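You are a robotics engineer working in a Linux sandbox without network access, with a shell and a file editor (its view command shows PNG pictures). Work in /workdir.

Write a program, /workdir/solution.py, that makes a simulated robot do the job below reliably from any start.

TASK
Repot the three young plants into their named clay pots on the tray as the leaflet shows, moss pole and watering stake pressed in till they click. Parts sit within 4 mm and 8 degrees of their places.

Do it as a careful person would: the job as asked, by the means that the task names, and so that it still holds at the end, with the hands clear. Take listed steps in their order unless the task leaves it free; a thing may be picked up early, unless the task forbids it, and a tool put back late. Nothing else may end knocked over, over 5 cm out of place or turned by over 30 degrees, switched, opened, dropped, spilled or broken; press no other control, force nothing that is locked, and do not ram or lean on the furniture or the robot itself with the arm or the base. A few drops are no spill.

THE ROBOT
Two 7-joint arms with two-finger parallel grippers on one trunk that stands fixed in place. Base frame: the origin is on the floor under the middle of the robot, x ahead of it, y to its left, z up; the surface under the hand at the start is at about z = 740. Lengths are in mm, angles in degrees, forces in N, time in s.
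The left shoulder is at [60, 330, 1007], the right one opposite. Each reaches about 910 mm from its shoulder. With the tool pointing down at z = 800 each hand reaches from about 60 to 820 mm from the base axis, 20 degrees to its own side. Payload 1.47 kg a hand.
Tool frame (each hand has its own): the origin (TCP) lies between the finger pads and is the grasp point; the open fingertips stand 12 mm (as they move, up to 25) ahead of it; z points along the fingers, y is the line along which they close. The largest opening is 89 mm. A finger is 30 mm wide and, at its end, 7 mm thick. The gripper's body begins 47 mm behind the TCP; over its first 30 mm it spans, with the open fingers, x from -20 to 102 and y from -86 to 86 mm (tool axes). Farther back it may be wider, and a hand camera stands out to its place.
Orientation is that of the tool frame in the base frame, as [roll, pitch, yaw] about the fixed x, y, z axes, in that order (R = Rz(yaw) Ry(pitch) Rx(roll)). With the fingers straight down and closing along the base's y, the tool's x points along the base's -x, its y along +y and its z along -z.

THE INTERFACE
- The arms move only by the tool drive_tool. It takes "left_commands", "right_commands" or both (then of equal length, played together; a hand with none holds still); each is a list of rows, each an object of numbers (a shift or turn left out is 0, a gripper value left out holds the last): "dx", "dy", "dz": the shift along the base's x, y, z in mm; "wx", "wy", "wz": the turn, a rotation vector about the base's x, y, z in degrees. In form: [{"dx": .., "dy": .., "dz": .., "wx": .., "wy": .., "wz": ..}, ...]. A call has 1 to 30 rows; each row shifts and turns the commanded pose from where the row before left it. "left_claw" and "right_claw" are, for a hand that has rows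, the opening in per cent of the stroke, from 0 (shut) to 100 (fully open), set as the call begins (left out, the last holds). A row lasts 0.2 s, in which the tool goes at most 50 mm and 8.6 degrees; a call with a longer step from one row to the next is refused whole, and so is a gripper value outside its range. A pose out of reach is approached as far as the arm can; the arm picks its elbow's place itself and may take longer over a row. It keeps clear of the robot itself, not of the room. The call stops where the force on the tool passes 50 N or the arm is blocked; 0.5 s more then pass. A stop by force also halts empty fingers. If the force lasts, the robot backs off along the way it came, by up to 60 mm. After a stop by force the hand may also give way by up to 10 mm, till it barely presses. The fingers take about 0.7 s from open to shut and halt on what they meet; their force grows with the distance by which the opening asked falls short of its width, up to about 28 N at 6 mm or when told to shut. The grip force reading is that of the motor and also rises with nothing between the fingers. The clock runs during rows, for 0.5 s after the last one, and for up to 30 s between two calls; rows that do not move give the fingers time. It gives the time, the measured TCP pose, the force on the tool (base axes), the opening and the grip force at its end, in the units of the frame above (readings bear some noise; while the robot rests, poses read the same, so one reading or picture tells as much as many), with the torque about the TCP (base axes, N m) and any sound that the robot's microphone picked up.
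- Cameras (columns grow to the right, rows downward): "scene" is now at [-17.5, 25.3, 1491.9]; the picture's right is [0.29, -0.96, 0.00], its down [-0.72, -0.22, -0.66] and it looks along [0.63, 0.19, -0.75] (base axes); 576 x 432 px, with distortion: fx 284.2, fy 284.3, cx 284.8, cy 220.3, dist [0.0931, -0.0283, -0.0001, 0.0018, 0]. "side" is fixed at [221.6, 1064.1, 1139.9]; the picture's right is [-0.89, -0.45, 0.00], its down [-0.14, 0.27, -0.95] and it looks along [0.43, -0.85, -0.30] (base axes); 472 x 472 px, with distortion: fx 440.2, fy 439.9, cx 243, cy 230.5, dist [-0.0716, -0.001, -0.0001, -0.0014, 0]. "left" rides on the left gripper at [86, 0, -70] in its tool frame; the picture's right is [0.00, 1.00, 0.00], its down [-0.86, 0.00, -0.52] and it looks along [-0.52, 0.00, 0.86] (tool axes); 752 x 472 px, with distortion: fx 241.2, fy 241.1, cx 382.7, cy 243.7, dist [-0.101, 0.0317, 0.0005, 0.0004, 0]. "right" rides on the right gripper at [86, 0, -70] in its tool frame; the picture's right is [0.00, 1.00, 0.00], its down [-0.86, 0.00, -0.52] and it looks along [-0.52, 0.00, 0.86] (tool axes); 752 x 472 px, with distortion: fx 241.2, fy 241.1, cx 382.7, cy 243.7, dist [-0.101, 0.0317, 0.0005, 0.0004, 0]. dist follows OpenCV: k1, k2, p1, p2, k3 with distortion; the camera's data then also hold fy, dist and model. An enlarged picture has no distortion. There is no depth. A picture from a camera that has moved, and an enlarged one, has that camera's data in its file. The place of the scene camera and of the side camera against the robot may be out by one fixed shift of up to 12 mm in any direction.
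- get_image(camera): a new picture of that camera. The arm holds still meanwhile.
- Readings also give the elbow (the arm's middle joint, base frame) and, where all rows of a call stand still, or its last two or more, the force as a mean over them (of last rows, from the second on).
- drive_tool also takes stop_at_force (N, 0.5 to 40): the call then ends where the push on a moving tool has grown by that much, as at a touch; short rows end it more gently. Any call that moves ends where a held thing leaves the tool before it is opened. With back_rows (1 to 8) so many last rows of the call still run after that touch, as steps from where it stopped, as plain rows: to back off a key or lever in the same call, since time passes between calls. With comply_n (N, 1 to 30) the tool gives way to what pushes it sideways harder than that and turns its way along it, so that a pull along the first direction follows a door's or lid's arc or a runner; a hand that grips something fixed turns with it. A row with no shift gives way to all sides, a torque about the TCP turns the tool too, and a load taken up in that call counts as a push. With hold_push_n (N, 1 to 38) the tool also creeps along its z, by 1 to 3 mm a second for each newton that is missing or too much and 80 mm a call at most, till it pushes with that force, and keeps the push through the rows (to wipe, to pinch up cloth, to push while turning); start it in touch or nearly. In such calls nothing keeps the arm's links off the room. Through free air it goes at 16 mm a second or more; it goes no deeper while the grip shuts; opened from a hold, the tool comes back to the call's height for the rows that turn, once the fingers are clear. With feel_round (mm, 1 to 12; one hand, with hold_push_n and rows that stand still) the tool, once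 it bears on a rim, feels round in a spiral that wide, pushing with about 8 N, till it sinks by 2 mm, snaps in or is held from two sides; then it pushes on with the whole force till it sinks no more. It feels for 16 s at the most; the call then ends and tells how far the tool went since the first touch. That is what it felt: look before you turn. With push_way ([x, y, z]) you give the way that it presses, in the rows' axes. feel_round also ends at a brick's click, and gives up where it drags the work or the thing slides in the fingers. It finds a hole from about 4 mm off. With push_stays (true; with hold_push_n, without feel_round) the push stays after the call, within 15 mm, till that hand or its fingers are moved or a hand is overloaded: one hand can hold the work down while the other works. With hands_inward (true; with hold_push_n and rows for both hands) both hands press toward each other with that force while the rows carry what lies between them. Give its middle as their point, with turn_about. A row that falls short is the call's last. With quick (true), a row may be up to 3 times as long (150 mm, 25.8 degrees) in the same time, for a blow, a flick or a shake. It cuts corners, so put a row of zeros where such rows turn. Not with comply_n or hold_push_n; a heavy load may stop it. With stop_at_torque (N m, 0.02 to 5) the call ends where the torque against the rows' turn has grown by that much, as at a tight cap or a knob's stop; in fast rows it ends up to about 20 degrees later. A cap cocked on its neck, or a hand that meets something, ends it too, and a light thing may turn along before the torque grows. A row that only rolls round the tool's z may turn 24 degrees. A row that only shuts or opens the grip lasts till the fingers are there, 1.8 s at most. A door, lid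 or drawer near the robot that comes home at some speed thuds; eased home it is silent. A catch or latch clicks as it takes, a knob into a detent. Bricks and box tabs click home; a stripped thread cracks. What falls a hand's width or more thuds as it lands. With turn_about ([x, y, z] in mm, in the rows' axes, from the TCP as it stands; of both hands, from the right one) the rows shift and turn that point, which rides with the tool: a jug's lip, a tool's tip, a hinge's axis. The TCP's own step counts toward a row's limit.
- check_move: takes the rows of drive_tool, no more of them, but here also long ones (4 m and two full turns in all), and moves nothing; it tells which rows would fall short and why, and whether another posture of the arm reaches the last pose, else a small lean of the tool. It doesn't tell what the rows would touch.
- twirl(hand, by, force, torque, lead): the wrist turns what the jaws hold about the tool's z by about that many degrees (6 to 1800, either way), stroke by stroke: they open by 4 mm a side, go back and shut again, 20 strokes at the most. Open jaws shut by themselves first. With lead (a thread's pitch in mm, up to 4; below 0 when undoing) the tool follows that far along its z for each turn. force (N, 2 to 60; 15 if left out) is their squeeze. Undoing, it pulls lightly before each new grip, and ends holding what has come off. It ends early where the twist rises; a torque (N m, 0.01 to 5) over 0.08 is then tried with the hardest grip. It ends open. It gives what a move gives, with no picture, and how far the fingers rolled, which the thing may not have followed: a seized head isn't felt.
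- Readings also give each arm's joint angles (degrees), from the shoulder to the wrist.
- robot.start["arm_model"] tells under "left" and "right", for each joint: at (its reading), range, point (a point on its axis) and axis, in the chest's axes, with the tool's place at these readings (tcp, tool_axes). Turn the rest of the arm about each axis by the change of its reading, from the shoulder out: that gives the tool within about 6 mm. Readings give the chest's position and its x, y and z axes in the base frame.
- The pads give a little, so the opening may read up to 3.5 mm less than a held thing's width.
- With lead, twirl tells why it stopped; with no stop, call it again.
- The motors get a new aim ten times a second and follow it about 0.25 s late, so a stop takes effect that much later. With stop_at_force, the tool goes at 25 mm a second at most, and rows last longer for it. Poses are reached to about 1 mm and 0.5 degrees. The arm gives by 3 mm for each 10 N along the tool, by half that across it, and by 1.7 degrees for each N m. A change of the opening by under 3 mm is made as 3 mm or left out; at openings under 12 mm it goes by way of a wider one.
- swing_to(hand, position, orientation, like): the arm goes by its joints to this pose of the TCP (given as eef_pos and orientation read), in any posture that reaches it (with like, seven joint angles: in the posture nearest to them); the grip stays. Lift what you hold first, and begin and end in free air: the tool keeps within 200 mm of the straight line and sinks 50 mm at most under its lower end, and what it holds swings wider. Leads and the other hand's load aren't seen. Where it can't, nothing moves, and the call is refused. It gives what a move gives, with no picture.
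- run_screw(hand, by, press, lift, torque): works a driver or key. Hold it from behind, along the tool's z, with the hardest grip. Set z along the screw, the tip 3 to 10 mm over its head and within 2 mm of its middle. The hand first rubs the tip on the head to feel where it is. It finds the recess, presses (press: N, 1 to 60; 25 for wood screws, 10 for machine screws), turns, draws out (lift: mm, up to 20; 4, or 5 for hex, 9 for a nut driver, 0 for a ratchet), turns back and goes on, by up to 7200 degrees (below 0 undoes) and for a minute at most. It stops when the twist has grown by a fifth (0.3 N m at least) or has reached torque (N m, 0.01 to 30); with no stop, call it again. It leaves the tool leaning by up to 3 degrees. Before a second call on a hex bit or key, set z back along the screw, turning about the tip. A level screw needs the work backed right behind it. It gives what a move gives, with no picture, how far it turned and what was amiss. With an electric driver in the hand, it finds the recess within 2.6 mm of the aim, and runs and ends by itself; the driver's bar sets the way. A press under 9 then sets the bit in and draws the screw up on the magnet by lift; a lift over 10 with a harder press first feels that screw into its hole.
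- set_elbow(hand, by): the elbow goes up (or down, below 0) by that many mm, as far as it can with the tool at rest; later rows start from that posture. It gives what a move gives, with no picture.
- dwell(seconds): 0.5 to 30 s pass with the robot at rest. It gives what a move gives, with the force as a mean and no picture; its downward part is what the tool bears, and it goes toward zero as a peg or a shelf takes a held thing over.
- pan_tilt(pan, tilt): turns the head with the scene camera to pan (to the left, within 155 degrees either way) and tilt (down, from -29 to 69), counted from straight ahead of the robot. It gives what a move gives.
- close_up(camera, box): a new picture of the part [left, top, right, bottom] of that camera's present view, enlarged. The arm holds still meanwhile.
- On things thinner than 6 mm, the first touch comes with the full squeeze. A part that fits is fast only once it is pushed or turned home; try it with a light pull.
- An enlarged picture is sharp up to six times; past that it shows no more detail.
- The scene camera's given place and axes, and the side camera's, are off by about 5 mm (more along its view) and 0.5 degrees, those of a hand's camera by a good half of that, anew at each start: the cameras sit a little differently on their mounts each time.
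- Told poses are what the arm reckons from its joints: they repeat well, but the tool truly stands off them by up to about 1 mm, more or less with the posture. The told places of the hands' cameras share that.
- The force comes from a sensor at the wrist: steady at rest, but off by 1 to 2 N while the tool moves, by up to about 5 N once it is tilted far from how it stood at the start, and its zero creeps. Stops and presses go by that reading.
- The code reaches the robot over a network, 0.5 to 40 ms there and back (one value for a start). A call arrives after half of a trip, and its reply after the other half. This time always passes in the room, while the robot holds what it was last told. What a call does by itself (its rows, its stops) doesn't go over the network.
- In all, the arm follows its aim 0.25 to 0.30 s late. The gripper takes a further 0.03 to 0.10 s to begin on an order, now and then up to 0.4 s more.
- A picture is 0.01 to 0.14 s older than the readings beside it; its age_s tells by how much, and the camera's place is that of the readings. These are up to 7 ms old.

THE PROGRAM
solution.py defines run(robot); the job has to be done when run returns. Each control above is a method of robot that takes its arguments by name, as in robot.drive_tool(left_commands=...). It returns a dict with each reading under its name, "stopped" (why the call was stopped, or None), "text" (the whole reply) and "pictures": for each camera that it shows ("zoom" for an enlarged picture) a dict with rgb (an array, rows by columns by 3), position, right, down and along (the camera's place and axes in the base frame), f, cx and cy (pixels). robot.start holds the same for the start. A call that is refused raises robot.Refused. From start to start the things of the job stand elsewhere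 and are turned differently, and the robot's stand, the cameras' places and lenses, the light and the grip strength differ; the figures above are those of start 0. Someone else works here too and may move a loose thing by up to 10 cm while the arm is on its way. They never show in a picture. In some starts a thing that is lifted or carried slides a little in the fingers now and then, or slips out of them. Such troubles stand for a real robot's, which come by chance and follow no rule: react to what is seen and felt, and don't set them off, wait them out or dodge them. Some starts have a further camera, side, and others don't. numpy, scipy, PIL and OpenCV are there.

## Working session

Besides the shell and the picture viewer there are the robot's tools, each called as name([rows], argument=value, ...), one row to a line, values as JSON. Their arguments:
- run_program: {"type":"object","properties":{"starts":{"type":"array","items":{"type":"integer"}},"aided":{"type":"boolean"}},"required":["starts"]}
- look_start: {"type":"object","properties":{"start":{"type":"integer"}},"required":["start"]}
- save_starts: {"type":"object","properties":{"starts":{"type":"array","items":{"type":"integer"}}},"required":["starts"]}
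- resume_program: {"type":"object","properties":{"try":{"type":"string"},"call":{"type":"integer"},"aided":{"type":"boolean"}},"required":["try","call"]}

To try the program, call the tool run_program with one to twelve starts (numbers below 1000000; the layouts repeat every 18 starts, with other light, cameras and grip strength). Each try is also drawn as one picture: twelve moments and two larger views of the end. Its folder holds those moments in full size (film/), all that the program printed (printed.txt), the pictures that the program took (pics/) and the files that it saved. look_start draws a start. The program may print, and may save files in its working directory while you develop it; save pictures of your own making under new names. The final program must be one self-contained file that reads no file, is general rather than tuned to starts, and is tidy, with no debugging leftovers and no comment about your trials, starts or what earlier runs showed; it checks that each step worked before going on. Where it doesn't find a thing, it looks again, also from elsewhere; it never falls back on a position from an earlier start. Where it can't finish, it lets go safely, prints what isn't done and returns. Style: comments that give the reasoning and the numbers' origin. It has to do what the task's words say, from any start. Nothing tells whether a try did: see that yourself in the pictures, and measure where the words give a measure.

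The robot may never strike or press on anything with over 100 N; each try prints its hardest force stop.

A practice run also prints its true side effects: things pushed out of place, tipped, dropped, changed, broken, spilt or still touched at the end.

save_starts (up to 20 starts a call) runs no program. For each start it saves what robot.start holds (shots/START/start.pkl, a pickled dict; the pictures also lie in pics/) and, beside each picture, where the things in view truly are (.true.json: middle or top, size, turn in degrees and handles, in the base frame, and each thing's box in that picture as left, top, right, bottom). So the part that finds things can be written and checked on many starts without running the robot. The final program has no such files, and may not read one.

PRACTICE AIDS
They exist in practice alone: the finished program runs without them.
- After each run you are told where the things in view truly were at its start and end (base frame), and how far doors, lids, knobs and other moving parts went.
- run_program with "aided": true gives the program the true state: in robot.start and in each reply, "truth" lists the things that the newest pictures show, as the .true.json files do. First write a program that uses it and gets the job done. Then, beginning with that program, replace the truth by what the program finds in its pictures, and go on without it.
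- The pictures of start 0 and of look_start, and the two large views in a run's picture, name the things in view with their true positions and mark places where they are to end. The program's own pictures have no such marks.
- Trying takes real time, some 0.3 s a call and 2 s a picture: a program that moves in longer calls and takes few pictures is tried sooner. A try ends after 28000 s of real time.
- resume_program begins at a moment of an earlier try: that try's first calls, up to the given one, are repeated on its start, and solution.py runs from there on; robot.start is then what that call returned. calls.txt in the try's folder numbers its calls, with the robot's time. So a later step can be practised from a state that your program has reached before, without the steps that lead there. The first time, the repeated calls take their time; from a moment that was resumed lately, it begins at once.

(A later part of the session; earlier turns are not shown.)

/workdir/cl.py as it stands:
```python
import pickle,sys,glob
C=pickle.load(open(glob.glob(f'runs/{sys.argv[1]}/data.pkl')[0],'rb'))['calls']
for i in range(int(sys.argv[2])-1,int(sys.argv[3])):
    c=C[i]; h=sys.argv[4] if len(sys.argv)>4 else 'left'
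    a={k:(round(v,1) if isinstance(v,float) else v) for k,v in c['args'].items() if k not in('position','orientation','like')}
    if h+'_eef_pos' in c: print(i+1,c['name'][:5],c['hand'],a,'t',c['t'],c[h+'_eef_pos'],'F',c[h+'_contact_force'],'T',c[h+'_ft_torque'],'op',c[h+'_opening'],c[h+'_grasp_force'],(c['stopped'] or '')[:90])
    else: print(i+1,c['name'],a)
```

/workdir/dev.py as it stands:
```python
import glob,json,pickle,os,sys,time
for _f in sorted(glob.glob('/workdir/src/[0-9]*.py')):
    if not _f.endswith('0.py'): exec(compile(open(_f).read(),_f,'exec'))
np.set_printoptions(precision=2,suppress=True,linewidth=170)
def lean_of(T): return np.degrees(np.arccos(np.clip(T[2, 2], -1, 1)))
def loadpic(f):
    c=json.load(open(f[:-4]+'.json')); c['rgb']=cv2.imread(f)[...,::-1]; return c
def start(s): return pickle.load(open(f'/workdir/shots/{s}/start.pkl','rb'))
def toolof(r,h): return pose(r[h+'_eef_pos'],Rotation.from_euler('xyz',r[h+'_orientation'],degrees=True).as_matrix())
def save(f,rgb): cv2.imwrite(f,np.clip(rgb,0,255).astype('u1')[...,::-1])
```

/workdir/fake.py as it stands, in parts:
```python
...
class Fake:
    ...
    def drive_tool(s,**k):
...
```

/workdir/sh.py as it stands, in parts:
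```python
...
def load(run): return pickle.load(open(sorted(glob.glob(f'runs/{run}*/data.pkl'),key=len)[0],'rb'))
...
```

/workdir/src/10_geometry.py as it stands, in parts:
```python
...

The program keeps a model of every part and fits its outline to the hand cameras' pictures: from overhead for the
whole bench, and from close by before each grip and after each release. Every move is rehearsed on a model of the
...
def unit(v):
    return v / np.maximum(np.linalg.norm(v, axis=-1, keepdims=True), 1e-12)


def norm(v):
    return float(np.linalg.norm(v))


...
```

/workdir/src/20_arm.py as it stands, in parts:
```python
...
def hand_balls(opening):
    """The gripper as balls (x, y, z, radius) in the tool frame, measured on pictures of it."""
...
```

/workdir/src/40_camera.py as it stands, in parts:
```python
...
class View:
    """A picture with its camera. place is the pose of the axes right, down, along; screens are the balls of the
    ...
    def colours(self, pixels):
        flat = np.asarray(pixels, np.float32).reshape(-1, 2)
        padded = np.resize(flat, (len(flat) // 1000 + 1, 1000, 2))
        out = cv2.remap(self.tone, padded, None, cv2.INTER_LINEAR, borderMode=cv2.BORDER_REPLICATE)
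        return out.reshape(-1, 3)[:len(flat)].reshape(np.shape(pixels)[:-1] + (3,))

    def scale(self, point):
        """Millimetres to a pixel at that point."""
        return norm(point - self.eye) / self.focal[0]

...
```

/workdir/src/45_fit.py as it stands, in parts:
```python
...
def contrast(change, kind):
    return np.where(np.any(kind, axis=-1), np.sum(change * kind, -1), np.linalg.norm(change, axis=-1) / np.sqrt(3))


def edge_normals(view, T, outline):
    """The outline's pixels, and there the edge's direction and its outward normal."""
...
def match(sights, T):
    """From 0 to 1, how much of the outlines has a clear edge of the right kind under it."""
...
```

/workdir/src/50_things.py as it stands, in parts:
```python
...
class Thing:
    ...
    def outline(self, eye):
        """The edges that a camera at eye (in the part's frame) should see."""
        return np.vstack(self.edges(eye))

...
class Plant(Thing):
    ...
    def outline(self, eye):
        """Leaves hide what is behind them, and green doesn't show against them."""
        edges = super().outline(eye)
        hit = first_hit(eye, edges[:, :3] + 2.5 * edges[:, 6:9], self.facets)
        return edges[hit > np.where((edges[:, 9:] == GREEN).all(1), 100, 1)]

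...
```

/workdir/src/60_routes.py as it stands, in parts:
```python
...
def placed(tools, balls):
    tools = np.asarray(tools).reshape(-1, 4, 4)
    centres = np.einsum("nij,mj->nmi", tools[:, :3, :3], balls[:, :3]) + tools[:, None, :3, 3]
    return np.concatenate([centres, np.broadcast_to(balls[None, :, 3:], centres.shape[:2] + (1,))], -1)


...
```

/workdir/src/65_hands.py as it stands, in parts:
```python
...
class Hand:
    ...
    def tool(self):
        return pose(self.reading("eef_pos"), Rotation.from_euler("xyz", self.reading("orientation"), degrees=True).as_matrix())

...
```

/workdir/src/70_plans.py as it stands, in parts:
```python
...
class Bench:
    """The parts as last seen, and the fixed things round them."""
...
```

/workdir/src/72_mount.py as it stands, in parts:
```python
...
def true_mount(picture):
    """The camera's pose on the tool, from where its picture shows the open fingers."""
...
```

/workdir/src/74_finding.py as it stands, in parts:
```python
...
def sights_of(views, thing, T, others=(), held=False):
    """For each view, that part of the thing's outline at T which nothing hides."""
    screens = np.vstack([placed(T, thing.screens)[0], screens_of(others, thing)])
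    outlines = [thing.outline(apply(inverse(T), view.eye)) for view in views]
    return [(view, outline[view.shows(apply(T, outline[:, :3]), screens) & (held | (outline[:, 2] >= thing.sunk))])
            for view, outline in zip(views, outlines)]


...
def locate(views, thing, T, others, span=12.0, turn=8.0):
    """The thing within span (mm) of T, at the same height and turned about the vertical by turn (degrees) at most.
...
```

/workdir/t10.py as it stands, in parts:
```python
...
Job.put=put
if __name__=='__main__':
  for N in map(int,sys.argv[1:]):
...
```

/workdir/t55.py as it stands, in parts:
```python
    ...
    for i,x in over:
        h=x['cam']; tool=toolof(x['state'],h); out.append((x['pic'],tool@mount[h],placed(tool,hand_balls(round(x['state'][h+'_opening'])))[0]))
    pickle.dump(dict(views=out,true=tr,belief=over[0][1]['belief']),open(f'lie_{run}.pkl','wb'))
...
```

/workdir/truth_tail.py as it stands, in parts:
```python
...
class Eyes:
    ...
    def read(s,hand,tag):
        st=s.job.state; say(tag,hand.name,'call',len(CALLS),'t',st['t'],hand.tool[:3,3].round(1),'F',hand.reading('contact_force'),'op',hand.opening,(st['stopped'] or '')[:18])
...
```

```bash
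cd /workdir && ls runs | tr '\n' ' ' | cut -c1-1500; echo; cat > t62.py <<'E'
from dev import *
for f in sorted(glob.glob('runs/0[23]*/data.pkl')):
    D=pickle.load(open(f,'rb')); 
    if 'calls' not in D: continue
    for i,d in enumerate(D['data']):
        if d['tag']=='out' and d['thing'] in(6,7,8) and d['truth']:
            prev=D['data'][i-1]; h={'l':'left','r':'right'}[d['cam'][0]]
            B=d['belief'][d['thing']]
            if B[2,3]<745: continue
            def near(tr,name,at): 
                c=[t for t in tr if name in t['name']]
                return min(c,key=lambda t:norm(np.array(t['centre'][:2])-at)) if c else None
            p=near(d['truth'],'windowsill pot',B[:2,3]); t=near(d['truth'],'disc',B[:2,3]); t0=near(prev['truth'],'disc',B[:2,3])
            o=np.array(t['centre'][:2])-p['centre'][:2]; o0=np.array(t0['centre'][:2])-p['centre'][:2]
            T=toolof(prev['state'],h); y=unit(T[:2,1]); x=np.array([y[1],-y[0]]); x=x*np.sign(x@T[:2,0])
            print(f.split('/')[1],i,'tilt %2d %s'%(round(180-lean_of(T)),'t' if T[2,0]>0 else ' '),'before',o0,'z',t0['foot_top_z'][0],'after',o,'|%.1f|'%norm(o),'tool x %.1f y %.1f'%(o@x,o@y))
E
python3 t62.py | cut -c1-150
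```

```text
002_start0 003_start0 004_start0 005_start0 006_start0 007_start0 008_start0 008_start11 009_start0 010_start2 011_start2 012_start2 013_start2 014_start2 015_start2 016_start2 017_start2 018_start2 019_start2 020_start2 021_start2 022_start2 023_start0 023_start1 023_start3 023_start5 024_start18 024_start19 024_start20 024_start21 024_start22 024_start23 024_start24 024_start25 024_start26 025_start1 026_start6 027_start1 027_start14 027_start28 027_start6 028_start1 028_start28 028_start29 028_start6 029_start28 029_start30 029_start31 029_start32 029_start33 029_start34 029_start35 029_start37 030_start2 030_start4 030_start7 030_start8 031_start2 031_start4 032_start4 033_start30 033_start32 033_start38 033_start39 033_start40 033_start41 033_start42 033_start43 

023_start0 31 tilt  8 t before [0. 1.] z 862.0 after [0. 0.] |0.0| tool x 0.0 y 0.0
023_start0 37 tilt  8 t before [0. 0.] z 861.0 after [0. 1.] |1.0| tool x -0.9 y -0.5
023_start0 43 tilt  8 t before [1. 1.] z 862.0 after [ 0. -1.] |1.0| tool x 0.5 y 0.9
023_start3 31 tilt  8   before [0. 0.] z 861.0 after [3. 3.] |4.2| tool x 1.3 y 4.0
023_start3 37 tilt 16 t before [1. 1.] z 861.0 after [0. 0.] |0.0| tool x 0.0 y 0.0
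023_start3 43 tilt 17 t before [ 1. -1.] z 862.0 after [ 1. -1.] |1.4| tool x 0.4 y 1.3
023_start5 31 tilt  0 t before [0. 0.] z 862.0 after [1. 0.] |1.0| tool x 0.8 y 0.5
023_start5 37 tilt 16   before [-1.  0.] z 862.0 after [0. 0.] |0.0| tool x 0.0 y 0.0
023_start5 43 tilt  8 t before [0. 1.] z 861.0 after [-1.  0.] |1.0| tool x -1.0 y -0.0
025_start1 46 tilt  8 t before [1. 0.] z 787.0 after [2. 0.] |2.0| tool x 2.0 y 0.0
025_start1 51 tilt 16 t before [2. 0.] z 788.0 after [1. 0.] |1.0| tool x 1.0 y 0.0
025_start1 56 tilt 16 t before [2. 0.] z 788.0 after [ 2. -1.] |2.2| tool x 2.0 y 1.0
027_start1 27 tilt  8 t before [ 1. -1.] z 788.0 after [1. 1.] |1.4| tool x 1.0 y -1.0
027_start1 32 tilt 16 t before [1. 1.] z 788.0 after [2. 1.] |2.2| tool x 2.0 y -1.0
027_start1 37 tilt 16 t before [1. 1.] z 788.0 after [2. 0.] |2.0| tool x 2.0 y 0.0
027_start14 27 tilt  8 t before [1. 0.] z 788.0 after [1. 0.] |1.0| tool x 1.0 y -0.1
027_start14 32 tilt  8 t before [0. 2.] z 787.0 after [0. 3.] |3.0| tool x 2.5 y -1.7
027_start14 37 tilt 16 t before [0. 3.] z 789.0 after [1. 1.] |1.4| tool x 1.3 y -0.4
027_start28 27 tilt  8 t before [ 0. -1.] z 788.0 after [1. 0.] |1.0| tool x 1.0 y 0.0
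027_start28 32 tilt  8 t before [1. 1.] z 788.0 after [0. 0.] |0.0| tool x 0.0 y 0.0
027_start28 37 tilt 16 t before [1. 0.] z 788.0 after [0. 1.] |1.0| tool x 0.5 y -0.9
027_start6 31 tilt  8 t before [2. 0.] z 788.0 after [1. 0.] |1.0| tool x 1.0 y -0.0
027_start6 36 tilt  8 t before [1. 1.] z 787.0 after [0. 1.] |1.0| tool x -0.0 y -1.0
027_start6 41 tilt 16 t before [2. 1.] z 788.0 after [1. 0.] |1.0| tool x 1.0 y -0.0
028_start1 27 tilt  8 t before [2. 0.] z 788.0 after [2. 0.] |2.0| tool x 2.0 y 0.0
028_start1 32 tilt 16 t before [ 0. -1.] z 788.0 after [-1.  0.] |1.0| tool x -1.0 y -0.0
028_start1 37 tilt 16 t before [0. 0.] z 787.0 after [1. 0.] |1.0| tool x 1.0 y 0.0
028_start28 27 tilt  8 t before [1. 0.] z 788.0 after [ 0. -1.] |1.0| tool x -0.0 y 1.0
028_start28 32 tilt  9 t before [-1.  0.] z 787.0 after [-1.  0.] |1.0| tool x -1.0 y 0.0
028_start28 37 tilt 16 t before [0. 0.] z 787.0 after [-1.  0.] |1.0| tool x -0.9 y -0.5
028_start29 27 tilt  8 t before [0. 1.] z 786.0 after [-1.  0.] |1.0| tool x -1.0 y 0.0
028_start29 32 tilt 16 t before [ 1. -1.] z 788.0 after [ 1. -1.] |1.4| tool x 1.3 y -0.4
028_start29 37 tilt 16 t before [1. 0.] z 787.0 after [2. 0.] |2.0| tool x 2.0 y -0.1
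028_start6 36 tilt  0   before [0. 1.] z 788.0 after [0. 0.] |0.0| tool x 0.0 y 0.0
028_start6 41 tilt  8 t before [2. 0.] z 788.0 after [2. 0.] |2.0| tool x 2.0 y -0.0
028_start6 46 tilt 16 t before [1. 2.] z 788.0 after [2. 1.] |2.2| tool x 2.0 y -1.0
029_start28 31 tilt  7 t before [2. 1.] z 788.0 after [-1.  0.] |1.0| tool x -1.0 y -0.0
029_start28 37 tilt  8 t before [2. 1.] z 788.0 after [2. 0.] |2.0| tool x 2.0 y 0.0
029_start28 43 tilt 16 t before [1. 0.] z 789.0 after [ 1. -1.] |1.4| tool x 0.4 y 1.4
029_start30 31 tilt  0 t before [-1.  0.] z 788.0 after [ 1. -1.] |1.4| tool x 0.9 y 1.1
029_start30 37 tilt  8   before [ 1. -1.] z 787.0 after [-1. -1.] |1.4| tool x 1.3 y 0.4
029_start30 43 tilt 16 t before [1. 1.] z 787.0 after [0. 1.] |1.0| tool x 0.1 y -1.0
029_start31 31 tilt  8 t before [0. 0.] z 789.0 after [1. 0.] |1.0| tool x 1.0 y -0.1
029_start31 37 tilt  8 t before [ 1. -1.] z 788.0 after [ 1. -1.] |1.4| tool x 1.1 y 0.9
029_start31 43 tilt 16 t before [ 1. -1.] z 788.0 after [ 0. -1.] |1.0| tool x 0.6 y 0.8
029_start32 38 tilt  8 t before [ 1. -1.] z 787.0 after [1. 0.] |1.0| tool x 1.0 y -0.1
029_start32 44 tilt  8 t before [0. 1.] z 787.0 after [1. 1.] |1.4| tool x 1.4 y 0.3
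029_start32 50 tilt 16 t before [0. 0.] z 789.0 after [1. 1.] |1.4| tool x 1.3 y -0.4
029_start33 31 tilt  8 t before [ 0. -1.] z 789.0 after [ 0. -1.] |1.0| tool x 0.0 y 1.0
029_start33 37 tilt  8 t before [1. 0.] z 787.0 after [0. 0.] |0.0| tool x 0.0 y 0.0
029_start33 43 tilt  8 t before [1. 0.] z 787.0 after [2. 0.] |2.0| tool x 2.0 y -0.0
029_start34 31 tilt  8 t before [-1.  1.] z 788.0 after [1. 0.] |1.0| tool x 1.0 y 0.0
029_start34 37 tilt  8 t before [-1.  0.] z 789.0 after [-1.  0.] |1.0| tool x -1.0 y -0.0
029_start34 43 tilt 16 t before [0. 1.] z 787.0 after [-1.  1.] |1.4| tool x -0.3 y -1.4
029_start35 36 tilt  8 t before [ 2. -1.] z 789.0 after [2. 0.] |2.0| tool x 2.0 y -0.1
029_start35 42 tilt 16 t before [2. 0.] z 788.0 after [1. 1.] |1.4| tool x 0.9 y -1.1
029_start35 48 tilt  8 t before [1. 0.] z 788.0 after [0. 1.] |1.0| tool x 0.5 y -0.9
029_start37 31 tilt  8 t before [1. 0.] z 788.0 after [2. 0.] |2.0| tool x 2.0 y 0.0
029_start37 37 tilt 16 t before [1. 0.] z 788.0 after [1. 0.] |1.0| tool x 1.0 y 0.0
029_start37 43 tilt 16 t before [0. 0.] z 787.0 after [-1.  1.] |1.4| tool x -1.0 y -1.0
030_start2 37 tilt  0 t before [1. 1.] z 787.0 after [1. 1.] |1.4| tool x 1.0 y -1.0
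030_start2 43 tilt  8 t before [1. 0.] z 788.0 after [2. 0.] |2.0| tool x 2.0 y 0.0
030_start2 49 tilt  8 t before [0. 0.] z 786.0 after [0. 1.] |1.0| tool x 0.0 y -1.0
030_start4 31 tilt  8 t before [0. 1.] z 788.0 after [1. 1.] |1.4| tool x 1.0 y -1.0
030_start4 37 tilt  8 t before [1. 0.] z 789.0 after [0. 1.] |1.0| tool x 0.5 y -0.9
030_start4 43 tilt 17 t before [2. 0.] z 788.0 after [1. 0.] |1.0| tool x 0.9 y -0.5
030_start7 31 tilt  8 t before [ 1. -1.] z 787.0 after [0. 0.] |0.0| tool x 0.0 y 0.0
030_start7 37 tilt 16 t before [0. 0.] z 788.0 after [ 1. -2.] |2.2| tool x 1.0 y 2.0
030_start7 48 tilt 16 t before [0. 0.] z 788.0 after [2. 0.] |2.0| tool x 1.8 y 1.0
030_start8 31 tilt  8 t before [1. 1.] z 788.0 after [2. 1.] |2.2| tool x 2.0 y -1.0
030_start8 37 tilt  8 t before [1. 0.] z 787.0 after [1. 1.] |1.4| tool x 1.0 y -1.0
030_start8 43 tilt 16 t before [ 2. -1.] z 788.0 after [ 2. -1.] |2.2| tool x 2.2 y -0.1
033_start30 31 tilt  0   before [1. 2.] z 784.0 after [1. 1.] |1.4| tool x 1.1 y -0.9
033_start30 42 tilt  8 t before [1. 2.] z 786.0 after [4. 0.] |4.0| tool x 4.0 y 0.2
033_start30 48 tilt 16 t before [2. 1.] z 788.0 after [ 2. -1.] |2.2| tool x 1.9 y 1.1
033_start32 31 tilt  8 t before [2. 1.] z 788.0 after [2. 1.] |2.2| tool x 1.9 y -1.1
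033_start32 37 tilt  8 t before [0. 0.] z 788.0 after [1. 0.] |1.0| tool x 0.5 y 0.8
033_start32 43 tilt 16 t before [0. 0.] z 788.0 after [1. 4.] |4.1| tool x 2.7 y -3.1
033_start38 37 tilt  0 t before [5. 0.] z 789.0 after [3. 0.] |3.0| tool x 3.0 y 0.0
033_start38 43 tilt  8 t before [2. 0.] z 788.0 after [ 2. -1.] |2.2| tool x 2.0 y 1.0
033_start38 49 tilt  8 t before [0. 0.] z 789.0 after [0. 0.] |0.0| tool x 0.0 y 0.0
033_start39 31 tilt  8 t before [1. 1.] z 789.0 after [1. 1.] |1.4| tool x 1.3 y -0.4
033_start39 37 tilt 16 t before [2. 0.] z 788.0 after [ 1. -2.] |2.2| tool x 1.1 y 2.0
033_start39 43 tilt 16 t before [0. 0.] z 788.0 after [0. 0.] |0.0| tool x 0.0 y 0.0
033_start40 31 tilt  8 t before [1. 0.] z 788.0 after [0. 0.] |0.0| tool x 0.0 y 0.0
033_start40 37 tilt  8 t before [1. 1.] z 788.0 after [0. 3.] |3.0| tool x 1.5 y -2.6
033_start40 43 tilt 16 t before [ 1. -1.] z 787.0 after [ 1. -1.] |1.4| tool x 1.4 y 0.4
033_start41 36 tilt  8 t before [3. 0.] z 788.0 after [0. 0.] |0.0| tool x 0.0 y 0.0
033_start41 42 tilt 16   before [0. 0.] z 788.0 after [0. 2.] |2.0| tool x 2.0 y 0.1
033_start41 48 tilt  8 t before [0. 0.] z 788.0 after [0. 0.] |0.0| tool x 0.0 y 0.0
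033_start42 36 tilt  8 t before [0. 0.] z 788.0 after [1. 1.] |1.4| tool x 1.0 y -1.0
033_start42 42 tilt  8 t before [2. 0.] z 788.0 after [1. 0.] |1.0| tool x 1.0 y -0.0
033_start43 31 tilt  8 t before [1. 0.] z 788.0 after [0. 0.] |0.0| tool x 0.0 y 0.0
033_start43 37 tilt  8 t before [1. 0.] z 784.0 after [ 1. -1.] |1.4| tool x 1.4 y 0.3
033_start43 43 tilt 16 t before [0. 0.] z 788.0 after [ 1. -1.] |1.4| tool x 1.0 y 1.0
```

```bash
cd /workdir && python3 cl.py 033_start42 129 134 | cut -c1-200; cat > solution.py <<'E'
import numpy as np, os
def run(robot):
    f='/workdir/counter.txt'
    n=int(open(f).read()) if os.path.exists(f) else 0
    open(f,'w').write(str(n+1))
    a=np.radians(45*n+10)
    def show(r):
        for t in r.get('truth') or []:
            if 'terracotta w' in t['name'] or 'disc' in t['name'] and t['centre'][1]>200 and t['centre'][0]>650: print(t['name'][:10],t['centre'],t['tilt'],end=' | ')
        print()
    robot.drive_tool(left_commands=[dict(dz=3),dict(dx=5.5*np.cos(a),dy=5.5*np.sin(a)),{}])
    show(robot.get_image(camera='left'))
    robot.drive_tool(left_commands=[{},{},{}],left_claw=21.4)
    robot.dwell(seconds=1)
    print(n); show(robot.get_image(camera='left'))
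E
rm -f counter.txt
```

```text
129 drive ['l'] {} t 224.4 [705.4, 269.8, 833.3] F [0.3, 0.4, 0.3] T [-0.07, 0.06, -0.02] op 12.0 28.0 
130 drive ['l'] {} t 225.4 [705.5, 270.2, 833.2] F [0.0, 0.6, 0.3] T [-0.11, 0.02, -0.02] op 12.0 28.1 
131 drive ['l'] {'stop_at_force': 4.0} t 227.4 [705.6, 270.5, 817.9] F [0.0, -0.2, 0.1] T [0.01, 0.01, 0.0] op 12.0 27.8 
132 drive ['l'] {'left_claw': 21.4} t 228.4 [705.6, 270.5, 817.9] F [0.1, -0.2, 0.1] T [0.02, 0.02, 0.01] op 18.8 0.0 
133 drive ['l'] {'stop_at_force': 8.0} t 232.0 [695.7, 270.1, 888.1] F [-0.1, 0.5, 0.2] T [-0.09, 0.01, -0.01] op 18.8 0.1 
134 get_image {'camera': 'left'}
```

resume_program(try="033_start42", call=131, aided=true)

```text
start 42: the program ran to its end; ended at 232 s after 5 calls; force stops 0; side effects: none; picture: runs/034_start42/film.png
truly, at the start (base frame, mm): windowsill tray middle [708.0, 133.0, 750.0], turned -90.0 degrees; terracotta windowsill pot middle [708.0, 437.0, 790.0], turned 170.0 degrees; drain disc middle [379.0, 15.0, 755.0], turned -104.0 degrees; young monstera middle [682.0, -172.0, 861.0], turned 6.0 degrees; cream windowsill pot middle [439.0, 461.0, 790.0], turned 96.0 degrees; drain disc middle [557.0, 98.0, 755.0], turned 175.0 degrees; young money tree middle [568.0, -186.0, 856.0], turned 6.0 degrees; slate windowsill pot middle [523.0, 264.0, 790.0], turned 46.0 degrees; drain disc middle [860.0, -30.0, 755.0], turned 93.0 degrees; young elephant ear middle [453.0, -197.0, 872.0], turned 6.0 degrees; moss pole middle [586.0, -40.0, 857.0], turned -99.0 degrees; watering stake middle [527.0, -31.0, 808.0], turned -99.0 degrees; nursery pack middle [567.0, -176.0, 777.0], turned -84.0 degrees; cane block middle [556.0, -36.0, 759.0],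 turned -99.0 degrees; cedar slat middle [525.0, -515.0, 750.0], turned -88.0 degrees
truly, at the end (base frame, mm): windowsill tray middle [708.0, 133.0, 750.0], turned -90.0 degrees; terracotta windowsill pot middle [708.0, 270.0, 794.0], turned 91.0 degrees; drain disc middle [379.0, 15.0, 755.0], turned -104.0 degrees; young monstera middle [682.0, -172.0, 861.0], turned 6.0 degrees; cream windowsill pot middle [708.0, 135.0, 794.0], turned 91.0 degrees; drain disc middle [708.0, 270.0, 764.0], turned -179.0 degrees; young money tree middle [568.0, -186.0, 856.0], turned 6.0 degrees; slate windowsill pot middle [708.0, -1.0, 794.0], turned 91.0 degrees; drain disc middle [561.0, 589.0, 755.0], turned 120.0 degrees; young elephant ear middle [453.0, -197.0, 872.0], turned 6.0 degrees; moss pole middle [586.0, -40.0, 857.0], turned -99.0 degrees; watering stake middle [527.0, -31.0, 808.0], turned -99.0 degrees; leaflet middle [925.0, 319.0, 873.0], turned -87.0 degrees; cane block middle [556.0, -36.0, 759.0], turned -99.0 degrees
truly, parts that move: brown carton right wall turns from 90 (shut) to 0 (open) degrees: 2 at the start, 2 to 2 on the way, 2 at the end; brown carton right bottom flap turns from 90 (shut) to 0 (open) degrees: -0 at the start, -0 to -0 on the way, -0 at the end
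terracotta [708.0, 270.0, 794.0] 0 | drain disc [715.0, 272.0, 791.0] 0 | 
0
terracotta [708.0, 270.0, 794.0] 0 | drain disc [708.0, 270.0, 764.0] 0 |
```

```bash
cd /workdir && python3 - <<'E'
s=open('solution.py').read()
s=s.replace("a=np.radians(45*n+10)","a=np.radians([0,0,180,90,270,0,180,90,270][n]); d=[0,3,5,4,4.5,4,6,5,5.5][n]").replace("dict(dz=3),","").replace("5.5*np","d*np")
open('solution.py','w').write(s)
E
```

```text
(no output)
```

resume_program(try="033_start42", call=131, aided=true)

```text
start 42: the program ran to its end; ended at 231 s after 5 calls; force stops 0; side effects: none; picture: runs/035_start42/film.png
truly, at the start (base frame, mm): windowsill tray middle [708.0, 133.0, 750.0], turned -90.0 degrees; terracotta windowsill pot middle [708.0, 437.0, 790.0], turned 170.0 degrees; drain disc middle [379.0, 15.0, 755.0], turned -104.0 degrees; young monstera middle [682.0, -172.0, 861.0], turned 6.0 degrees; cream windowsill pot middle [439.0, 461.0, 790.0], turned 96.0 degrees; drain disc middle [557.0, 98.0, 755.0], turned 175.0 degrees; young money tree middle [568.0, -186.0, 856.0], turned 6.0 degrees; slate windowsill pot middle [523.0, 264.0, 790.0], turned 46.0 degrees; drain disc middle [860.0, -30.0, 755.0], turned 93.0 degrees; young elephant ear middle [453.0, -197.0, 872.0], turned 6.0 degrees; moss pole middle [586.0, -40.0, 857.0], turned -99.0 degrees; watering stake middle [527.0, -31.0, 808.0], turned -99.0 degrees; nursery pack middle [567.0, -176.0, 777.0], turned -84.0 degrees; cane block middle [556.0, -36.0, 759.0], turned -99.0 degrees; cedar slat middle [525.0, -515.0, 750.0], turned -88.0 degrees
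truly, at the end (base frame, mm): windowsill tray middle [708.0, 133.0, 750.0], turned -90.0 degrees; terracotta windowsill pot middle [708.0, 270.0, 794.0], turned 91.0 degrees; drain disc middle [379.0, 15.0, 755.0], turned -104.0 degrees; young monstera middle [682.0, -172.0, 861.0], turned 6.0 degrees; cream windowsill pot middle [708.0, 135.0, 794.0], turned 91.0 degrees; drain disc middle [712.0, 271.0, 764.0], turned -180.0 degrees; young money tree middle [568.0, -186.0, 856.0], turned 6.0 degrees; slate windowsill pot middle [708.0, -1.0, 794.0], turned 91.0 degrees; drain disc middle [561.0, 589.0, 755.0], turned 120.0 degrees; young elephant ear middle [453.0, -197.0, 872.0], turned 6.0 degrees; moss pole middle [586.0, -40.0, 857.0], turned -99.0 degrees; watering stake middle [527.0, -31.0, 808.0], turned -99.0 degrees; leaflet middle [925.0, 319.0, 873.0], turned -87.0 degrees; cane block middle [556.0, -36.0, 759.0], turned -99.0 degrees
terracotta [708.0, 270.0, 794.0] 0 | drain disc [712.0, 270.0, 788.0] 0 | 
1
terracotta [708.0, 270.0, 794.0] 0 | drain disc [712.0, 271.0, 764.0] 0 |
```

resume_program(try="033_start42", call=131, aided=true)

```text
start 42: the program ran to its end; ended at 231 s after 5 calls; force stops 0; side effects: none; picture: runs/036_start42/film.png
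truly, at the start (base frame, mm): windowsill tray middle [708.0, 133.0, 750.0], turned -90.0 degrees; terracotta windowsill pot middle [708.0, 437.0, 790.0], turned 170.0 degrees; drain disc middle [379.0, 15.0, 755.0], turned -104.0 degrees; young monstera middle [682.0, -172.0, 861.0], turned 6.0 degrees; cream windowsill pot middle [439.0, 461.0, 790.0], turned 96.0 degrees; drain disc middle [557.0, 98.0, 755.0], turned 175.0 degrees; young money tree middle [568.0, -186.0, 856.0], turned 6.0 degrees; slate windowsill pot middle [523.0, 264.0, 790.0], turned 46.0 degrees; drain disc middle [860.0, -30.0, 755.0], turned 93.0 degrees; young elephant ear middle [453.0, -197.0, 872.0], turned 6.0 degrees; moss pole middle [586.0, -40.0, 857.0], turned -99.0 degrees; watering stake middle [527.0, -31.0, 808.0], turned -99.0 degrees; nursery pack middle [567.0, -176.0, 777.0], turned -84.0 degrees; cane block middle [556.0, -36.0, 759.0], turned -99.0 degrees; cedar slat middle [525.0, -515.0, 750.0], turned -88.0 degrees
truly, at the end (base frame, mm): windowsill tray middle [708.0, 133.0, 750.0], turned -90.0 degrees; terracotta windowsill pot middle [708.0, 270.0, 794.0], turned 91.0 degrees; drain disc middle [379.0, 15.0, 755.0], turned -104.0 degrees; young monstera middle [682.0, -172.0, 861.0], turned 6.0 degrees; cream windowsill pot middle [708.0, 135.0, 794.0], turned 91.0 degrees; drain disc middle [705.0, 268.0, 764.0], turned 177.0 degrees; young money tree middle [568.0, -186.0, 856.0], turned 6.0 degrees; slate windowsill pot middle [708.0, -1.0, 794.0], turned 91.0 degrees; drain disc middle [561.0, 589.0, 755.0], turned 120.0 degrees; young elephant ear middle [453.0, -197.0, 872.0], turned 6.0 degrees; moss pole middle [586.0, -40.0, 857.0], turned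 -99.0 degrees; watering stake middle [527.0, -31.0, 808.0], turned -99.0 degrees; leaflet middle [925.0, 319.0, 873.0], turned -87.0 degrees; cane block middle [556.0, -36.0, 759.0], turned -99.0 degrees
terracotta [708.0, 270.0, 794.0] 0 | drain disc [704.0, 271.0, 788.0] 0 | 
2
terracotta [708.0, 270.0, 794.0] 0 | drain disc [705.0, 268.0, 764.0] 0 |
```

resume_program(try="033_start42", call=131, aided=true)

```text
start 42: the program ran to its end; ended at 231 s after 5 calls; force stops 0; side effects: none; picture: runs/037_start42/film.png
truly, at the start (base frame, mm): windowsill tray middle [708.0, 133.0, 750.0], turned -90.0 degrees; terracotta windowsill pot middle [708.0, 437.0, 790.0], turned 170.0 degrees; drain disc middle [379.0, 15.0, 755.0], turned -104.0 degrees; young monstera middle [682.0, -172.0, 861.0], turned 6.0 degrees; cream windowsill pot middle [439.0, 461.0, 790.0], turned 96.0 degrees; drain disc middle [557.0, 98.0, 755.0], turned 175.0 degrees; young money tree middle [568.0, -186.0, 856.0], turned 6.0 degrees; slate windowsill pot middle [523.0, 264.0, 790.0], turned 46.0 degrees; drain disc middle [860.0, -30.0, 755.0], turned 93.0 degrees; young elephant ear middle [453.0, -197.0, 872.0], turned 6.0 degrees; moss pole middle [586.0, -40.0, 857.0], turned -99.0 degrees; watering stake middle [527.0, -31.0, 808.0], turned -99.0 degrees; nursery pack middle [567.0, -176.0, 777.0], turned -84.0 degrees; cane block middle [556.0, -36.0, 759.0], turned -99.0 degrees; cedar slat middle [525.0, -515.0, 750.0], turned -88.0 degrees
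truly, at the end (base frame, mm): windowsill tray middle [708.0, 133.0, 750.0], turned -90.0 degrees; terracotta windowsill pot middle [708.0, 270.0, 794.0], turned 91.0 degrees; drain disc middle [379.0, 15.0, 755.0], turned -104.0 degrees; young monstera middle [682.0, -172.0, 861.0], turned 6.0 degrees; cream windowsill pot middle [708.0, 135.0, 794.0], turned 91.0 degrees; drain disc middle [708.0, 272.0, 764.0], turned -180.0 degrees; young money tree middle [568.0, -186.0, 856.0], turned 6.0 degrees; slate windowsill pot middle [708.0, -1.0, 794.0], turned 91.0 degrees; drain disc middle [561.0, 589.0, 755.0], turned 120.0 degrees; young elephant ear middle [453.0, -197.0, 872.0], turned 6.0 degrees; moss pole middle [586.0, -40.0, 857.0], turned -99.0 degrees; watering stake middle [527.0, -31.0, 808.0], turned -99.0 degrees; leaflet middle [925.0, 319.0, 873.0], turned -87.0 degrees; cane block middle [556.0, -36.0, 759.0], turned -99.0 degrees
terracotta [708.0, 270.0, 794.0] 0 | drain disc [709.0, 275.0, 788.0] 0 | 
3
terracotta [708.0, 270.0, 794.0] 0 | drain disc [708.0, 272.0, 764.0] 0 |
```

resume_program(try="033_start42", call=131, aided=true)

```text
start 42: the program ran to its end; ended at 231 s after 5 calls; force stops 0; side effects: none; picture: runs/038_start42/film.png
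truly, at the start (base frame, mm): windowsill tray middle [708.0, 133.0, 750.0], turned -90.0 degrees; terracotta windowsill pot middle [708.0, 437.0, 790.0], turned 170.0 degrees; drain disc middle [379.0, 15.0, 755.0], turned -104.0 degrees; young monstera middle [682.0, -172.0, 861.0], turned 6.0 degrees; cream windowsill pot middle [439.0, 461.0, 790.0], turned 96.0 degrees; drain disc middle [557.0, 98.0, 755.0], turned 175.0 degrees; young money tree middle [568.0, -186.0, 856.0], turned 6.0 degrees; slate windowsill pot middle [523.0, 264.0, 790.0], turned 46.0 degrees; drain disc middle [860.0, -30.0, 755.0], turned 93.0 degrees; young elephant ear middle [453.0, -197.0, 872.0], turned 6.0 degrees; moss pole middle [586.0, -40.0, 857.0], turned -99.0 degrees; watering stake middle [527.0, -31.0, 808.0], turned -99.0 degrees; nursery pack middle [567.0, -176.0, 777.0], turned -84.0 degrees; cane block middle [556.0, -36.0, 759.0], turned -99.0 degrees; cedar slat middle [525.0, -515.0, 750.0], turned -88.0 degrees
truly, at the end (base frame, mm): windowsill tray middle [708.0, 133.0, 750.0], turned -90.0 degrees; terracotta windowsill pot middle [708.0, 270.0, 794.0], turned 91.0 degrees; drain disc middle [379.0, 15.0, 755.0], turned -104.0 degrees; young monstera middle [682.0, -172.0, 861.0], turned 6.0 degrees; cream windowsill pot middle [708.0, 135.0, 794.0], turned 91.0 degrees; drain disc middle [710.0, 267.0, 764.0], turned 180.0 degrees; young money tree middle [568.0, -186.0, 856.0], turned 6.0 degrees; slate windowsill pot middle [708.0, -1.0, 794.0], turned 91.0 degrees; drain disc middle [561.0, 589.0, 755.0], turned 120.0 degrees; young elephant ear middle [453.0, -197.0, 872.0], turned 6.0 degrees; moss pole middle [586.0, -40.0, 857.0], turned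 -99.0 degrees; watering stake middle [527.0, -31.0, 808.0], turned -99.0 degrees; leaflet middle [925.0, 319.0, 873.0], turned -87.0 degrees; cane block middle [556.0, -36.0, 759.0], turned -99.0 degrees
terracotta [708.0, 270.0, 794.0] 0 | drain disc [709.0, 266.0, 788.0] 0 | 
4
terracotta [708.0, 270.0, 794.0] 0 | drain disc [710.0, 267.0, 764.0] 0 |
```

```bash
cd /workdir && rm -f counter.txt; for s in 39 40 41 38; do echo "## $s"; grep -B7 -A5 TROUBLE runs/033_start$s/log.txt | cut -c1-170; done
```

```text
## 39
    near p53 slate pot ev 29 moved [-0.5  0.4] y-0 err [0 0 0] y1
    load m 0.76  err [-1  0 -1] y-1
    feel 4.0 stop short [ 0.2 -0.7  8.4] F [ 0.1 -0.5 -0.2] c203
    out p54 elephant ear ev 247 moved [-0.3  0.3] y-0 err [0 0 0] y-1
--- money tree right az 45 tilt 74 t STOPOVER [560.  30.] c206 t357
    entry p55 money tree ev 237 moved [-0.6 -2.4] y2 err [0 2 0] y2
    grasp p56 money tree ev -138 moved [0. 0.] y0 err [0 2 0] y2
!!! TROUBLE the money tree is not where it was c216 t378
=== survey c218 t382
   c231 t404 open [10, 9, 12, 13] skew [89.3, 91.4, -0.1] ['err [1 4 0] y0', 'err [0 2 0] y2', 'err [0 0 0] y-1'] [[735, 101], [635, -212], [565, -102], [742, 234], [734,
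--- money tree right az 29 tilt 74 t STOPOVER [560. 240.] c231 t404
    entry p60 money tree ev 233 moved [ 0.  -0.3] y-1 err [0 2 0] y1
    grasp p61 money tree ev 123 moved [ 0.  -1.5] y-2 err [0 1 0] y-1
## 40
    near p48 slate pot ev 44 moved [-0.   0.4] y0 err [0 0 0] y-1
    load m 0.76  err [1 0 0] y-1
    feel 4.0 stop short [ 0.6 -0.3  8.9] F [0.8 1.5 2. ] c182
    out p49 elephant ear ev 253 moved [0.1 0. ] y-0 err [1 0 0] y-1
--- money tree left az -90 tilt 39  STOPOVER [560. 100.] c185 t316
    entry p50 money tree ev 242 moved [-3.6 -0.3] y0 err [-1  2  0] y0
    grasp p51 money tree ev -110 moved [0. 0.] y0 err [-1  2  0] y0
!!! TROUBLE the money tree is not where it was c192 t333
=== survey c194 t337
   c205 t355 open [10, 9, 12, 13] skew [101.3, 101.7, -1.7] ['err [4 1 0] y0', 'err [-1  2  0] y0', 'err [1 0 0] y-2'] [[726, 151], [605, -196], [497, -30], [723, 288], [
--- money tree right az -59 tilt 39  STOPOVER [490. 100.] c205 t355
    entry p55 money tree ev 256 moved [ 1.1 -2.9] y0 err [ 0 -1  0] y1
    grasp p56 money tree ev 80 moved [-1.   0.8] y-2 err [-1  0  0] y-2
## 41
    load m 0.93  err [0 0 1] y1
    feel 4.0 stop short [-0.3 -0.8  8.6] F [ 0.6 -0.1 -1.4] c76
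    out p21 slate pot ev 140 moved [ 0.2 -1. ] y0 err [0 0 0] y2
=== labels c87 t160 [3, -1, -2] [3, -1, -2] unread 0
--- drain disc for the terracotta pot left az 0 tilt 0  final c87 t160
    entry p26 drain disc f ev 48 moved [-1.6 -2. ] y0 err [-1  1  0] y0
    grasp p27 drain disc f ev -41 moved [0. 0.] y0 err [-48  37   0] y0
!!! TROUBLE the drain disc for the terracotta pot is not where it was c93 t176
=== survey c95 t180
   c106 t198 open [6, 7, 8, 11, 10, 9, 12, 13] skew [66.7, 66.7, -43.3] ['err [3 6 0] y0', 'err [3 7 0] y0', 'err [3 6 0] y0'] [[708, 244], [710, -108], [506, 144], [703,
--- drain disc for the terracotta pot left az 0 tilt 8 t final c106 t198
    entry p31 drain disc f ev 48 moved [-1.  -2.4] y0 err [-1  0  0] y0
    grasp p32 drain disc f ev 35 moved [-1.5 -1.4] y-1 err [-2 -1  0] y0
## 38
    feel 4.0 stop short [-0.5 -0.6  8.6] F [ 1.7 -2.5 -0.3] c251
    out p66 money tree ev 226 moved [-1.1  1.1] y0 err [0 1 0] y0
--- monstera right az 44 tilt 85 t STOPOVER [ 420. -110.] c254 t415
    entry p67 monstera ev 226 moved [-4.  -4.8] y-0 err [0 0 0] y0
    grasp p68 monstera ev 111 moved [ 0.5 -0. ] y-1 err [0 0 0] y0
    lift p69 SLID! m 0.19/115 [ 0.2  1.2 -3.3] [ 2. -2. -1.]
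    feel 3.0 stop short [ 0.9 -1.5 15.1] F [ 1.1 -0.4 -0.4] c267
!!! TROUBLE the monstera did not come along as it was taken c269 t456
=== survey c271 t460
   c283 t481 open [9, 12, 13] skew [109.3, -0.3, -0.2] ['err [4 3 0] y-2', 'err [0 1 0] y0', 'err [-2  2  0] y0'] [[708, 207], [700, -98], [568, 32], [709, 342], [708, 20
--- monstera right az 44 tilt 75 t STOPOVER [ 420. -110.] c283 t481
    entry p73 monstera ev 164 moved [-4.4 -2.6] y2 err [0 0 0] y1
    grasp p74 monstera ev 80 moved [1.  0.1] y-1 err [1 0 0] y-1
```

```bash
cd /workdir && cat > t63.py <<'E'
from dev import *
def load(run): return pickle.load(open(glob.glob(f'runs/{run}/data.pkl')[0],'rb'))
def setup(D,i):
    d=D['data'][i]; b=Bench()
    for t,T in zip(b.things,d['belief']): t.T=T
    h=d['cam']; mount=true_mount(D['start']['pictures'][h]); tool=toolof(d['state'],h); balls=hand_balls(round(d['state'][h+'_opening']))
    return d,b,View(d['pic'],tool@mount,placed(tool,balls)[0]),tool
def marks(view,outline,T):
    pixels,_,normal=edge_normals(view,T,outline); gap=np.clip(1.2/view.scale(T[:3,3]),1.5,3.0)
    ch=view.colours(pixels-gap*normal)-view.colours(pixels+gap*normal)
    return pixels,np.clip((contrast(ch,outline[:,9:])-.04)/.1,0,1)
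if __name__=='__main__':
    ims=[]
    for a in sys.argv[1:]:
        run,i=a.split(':'); D=load(run); d,b,view,tool=setup(D,int(i)); t=b.things[d['thing']]
        T=t.T; ld=d['load'][d['cam']=='right']
        if d['tag']=='lift': T=tool@ld[1]
        fix=locate([view],t,T,b.things,6,10); im=np.ascontiguousarray(d['pic']['rgb']).copy()
        print(a,'%.2f'%fix.match,fix.count,(fix.T-T)[:3,3].round(1),'plain %.2f'%match(sights_of([view],t,T,b.things),T))
        (v,o),=sights_of([view],t,T,b.things); px,m=marks(v,o,T)
        for p,k in zip(px,m): cv2.circle(im,tuple(int(x) for x in p),2,(0,255,255) if k>.5 else (255,0,0),-1)
        ims.append(im)
    while len(ims)%2: ims.append(ims[0]*0)
    save('a.png',np.vstack([np.hstack(ims[k:k+2]) for k in range(0,len(ims),2)]))
E
python3 t63.py 033_start39:56 033_start40:51 033_start32:52 033_start42:86
```

```text
033_start39:56 0.29 138 [ 2.3 -3.3  0. ] plain 0.27
033_start40:51 0.28 110 [-0.   1.2 -0. ] plain 0.27
033_start32:52 0.43 117 [ 0.2 -0.9 -0. ] plain 0.36
033_start42:86 0.41 126 [ 0.7 -1.8 -0. ] plain 0.39
```

View /workdir/a.png

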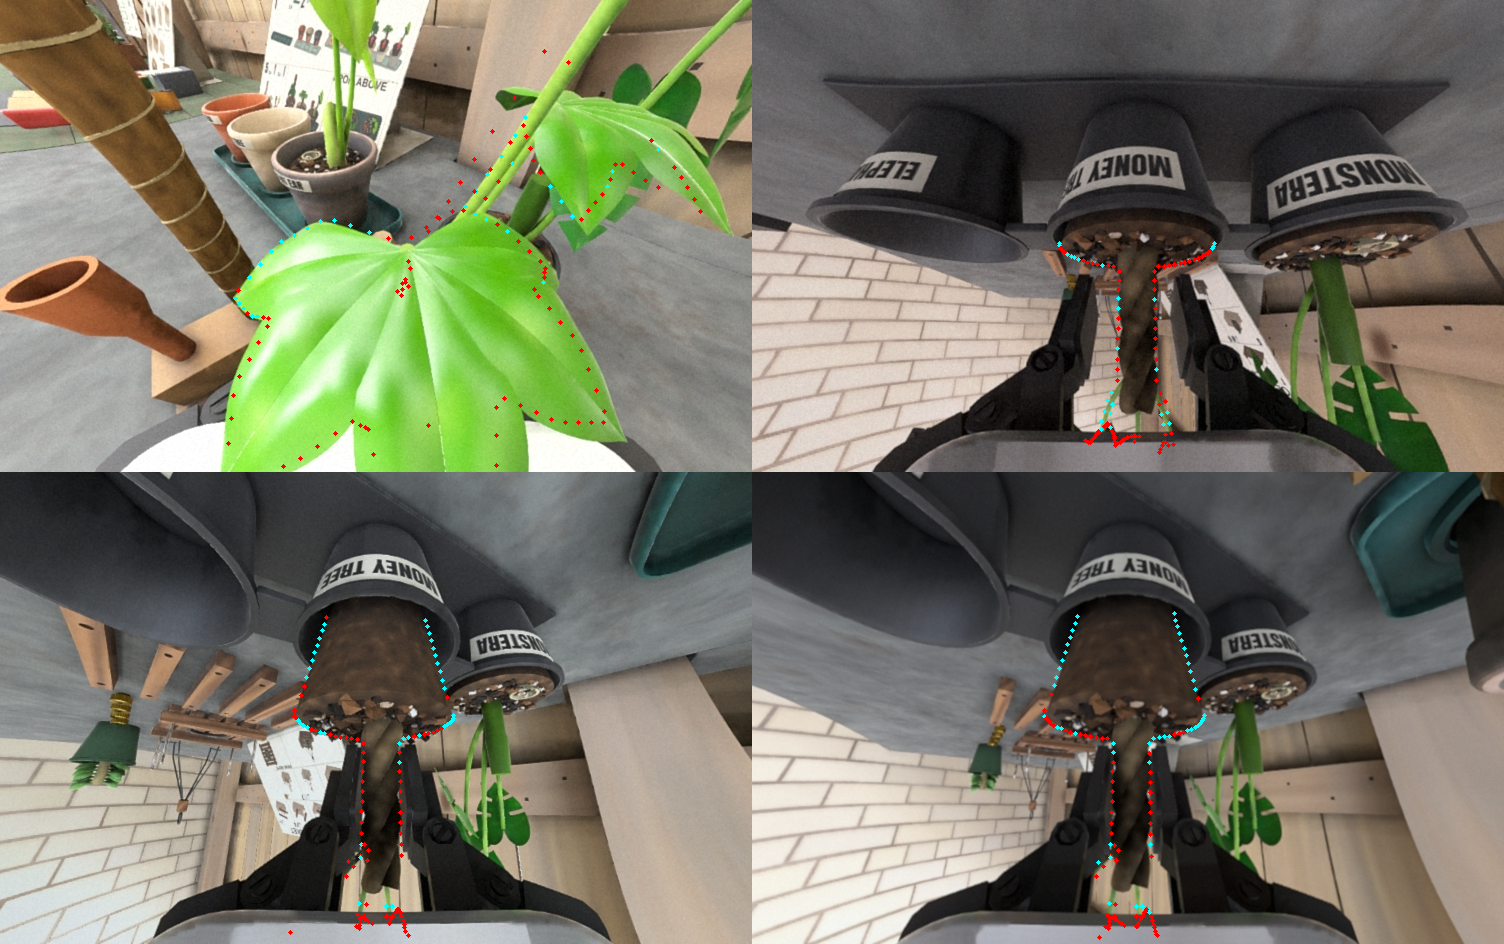

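```bash
cd /workdir && cat > solution.py <<'E'
import numpy as np
def run(robot):
    def show(r):
        print(r['left_eef_pos'],r['left_orientation'],r['left_contact_force'],r['left_opening'],(r['stopped'] or '')[:40])
    show(robot.drive_tool(left_commands=[{},{},{}],left_claw=21.4))
    for claw in (21.4,17.5,12):
        show(robot.drive_tool(left_commands=[{},{},{}],left_claw=claw))
        show(robot.drive_tool(left_commands=[dict(dz=-1)]*25,stop_at_force=2.5))
        show(robot.drive_tool(left_commands=[dict(dz=4)]*2+[{}]))
    r=robot.get_image(camera='left')
E
```

```text
(no output)
```

resume_program(try="033_start42", call=131, aided=true)

```text
start 42: the program ran to its end; ended at 244 s after 11 calls; force stops 0; side effects: none; picture: runs/039_start42/film.png
truly, at the start (base frame, mm): windowsill tray middle [708.0, 133.0, 750.0], turned -90.0 degrees; terracotta windowsill pot middle [708.0, 437.0, 790.0], turned 170.0 degrees; drain disc middle [379.0, 15.0, 755.0], turned -104.0 degrees; young monstera middle [682.0, -172.0, 861.0], turned 6.0 degrees; cream windowsill pot middle [439.0, 461.0, 790.0], turned 96.0 degrees; drain disc middle [557.0, 98.0, 755.0], turned 175.0 degrees; young money tree middle [568.0, -186.0, 856.0], turned 6.0 degrees; slate windowsill pot middle [523.0, 264.0, 790.0], turned 46.0 degrees; drain disc middle [860.0, -30.0, 755.0], turned 93.0 degrees; young elephant ear middle [453.0, -197.0, 872.0], turned 6.0 degrees; moss pole middle [586.0, -40.0, 857.0], turned -99.0 degrees; watering stake middle [527.0, -31.0, 808.0], turned -99.0 degrees; nursery pack middle [567.0, -176.0, 777.0], turned -84.0 degrees; cane block middle [556.0, -36.0, 759.0], turned -99.0 degrees; cedar slat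 middle [525.0, -515.0, 750.0], turned -88.0 degrees
truly, at the end (base frame, mm): windowsill tray middle [708.0, 133.0, 750.0], turned -90.0 degrees; terracotta windowsill pot middle [708.0, 270.0, 794.0], turned 91.0 degrees; drain disc middle [379.0, 15.0, 755.0], turned -104.0 degrees; young monstera middle [682.0, -172.0, 861.0], turned 6.0 degrees; cream windowsill pot middle [708.0, 135.0, 794.0], turned 91.0 degrees; drain disc middle [709.0, 271.0, 764.0], turned -180.0 degrees; young money tree middle [568.0, -186.0, 856.0], turned 6.0 degrees; slate windowsill pot middle [708.0, -1.0, 794.0], turned 91.0 degrees; drain disc middle [561.0, 589.0, 755.0], turned 120.0 degrees; young elephant ear middle [453.0, -197.0, 872.0], turned 6.0 degrees; moss pole middle [586.0, -40.0, 857.0], turned -99.0 degrees; watering stake middle [527.0, -31.0, 808.0], turned -99.0 degrees; leaflet middle [925.0, 319.0, 873.0], turned -87.0 degrees; cane block middle [556.0, -36.0, 759.0], turned -99.0 degrees
[705.6, 270.5, 818.0] [-179.7, -7.9, -0.3] [-0.3, 0.5, 0.2] 18.8 
[705.6, 270.5, 818.0] [-179.7, -7.9, -0.3] [-0.4, 0.3, 0.2] 18.8 
[705.6, 270.5, 812.1] [-179.7, -7.9, -0.4] [-0.3, 0.5, 0.6] 18.8 stopped in row 9 (left hand): the force 
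[705.5, 270.3, 819.7] [-179.7, -7.9, -0.3] [-0.1, 0.4, 0.0] 18.8 
[705.5, 270.3, 819.7] [-179.7, -7.9, -0.3] [-0.1, 0.2, -0.1] 15.6 
[705.8, 270.6, 811.8] [-179.7, -7.9, -0.3] [-0.3, 0.2, 0.4] 15.6 stopped in row 10 (left hand): the force
[705.7, 270.5, 819.5] [-179.7, -7.9, -0.3] [0.0, 0.0, -0.2] 15.6 
[705.7, 270.5, 819.5] [-179.7, -7.9, -0.3] [-0.1, -0.1, 0.1] 10.8 
[705.7, 270.7, 811.5] [-179.8, -7.9, -0.4] [0.0, 0.4, 0.4] 10.8 stopped in row 12 (left hand): the force
[705.4, 270.7, 819.3] [-179.7, -7.9, -0.3] [0.1, 0.0, 0.0] 10.8
```

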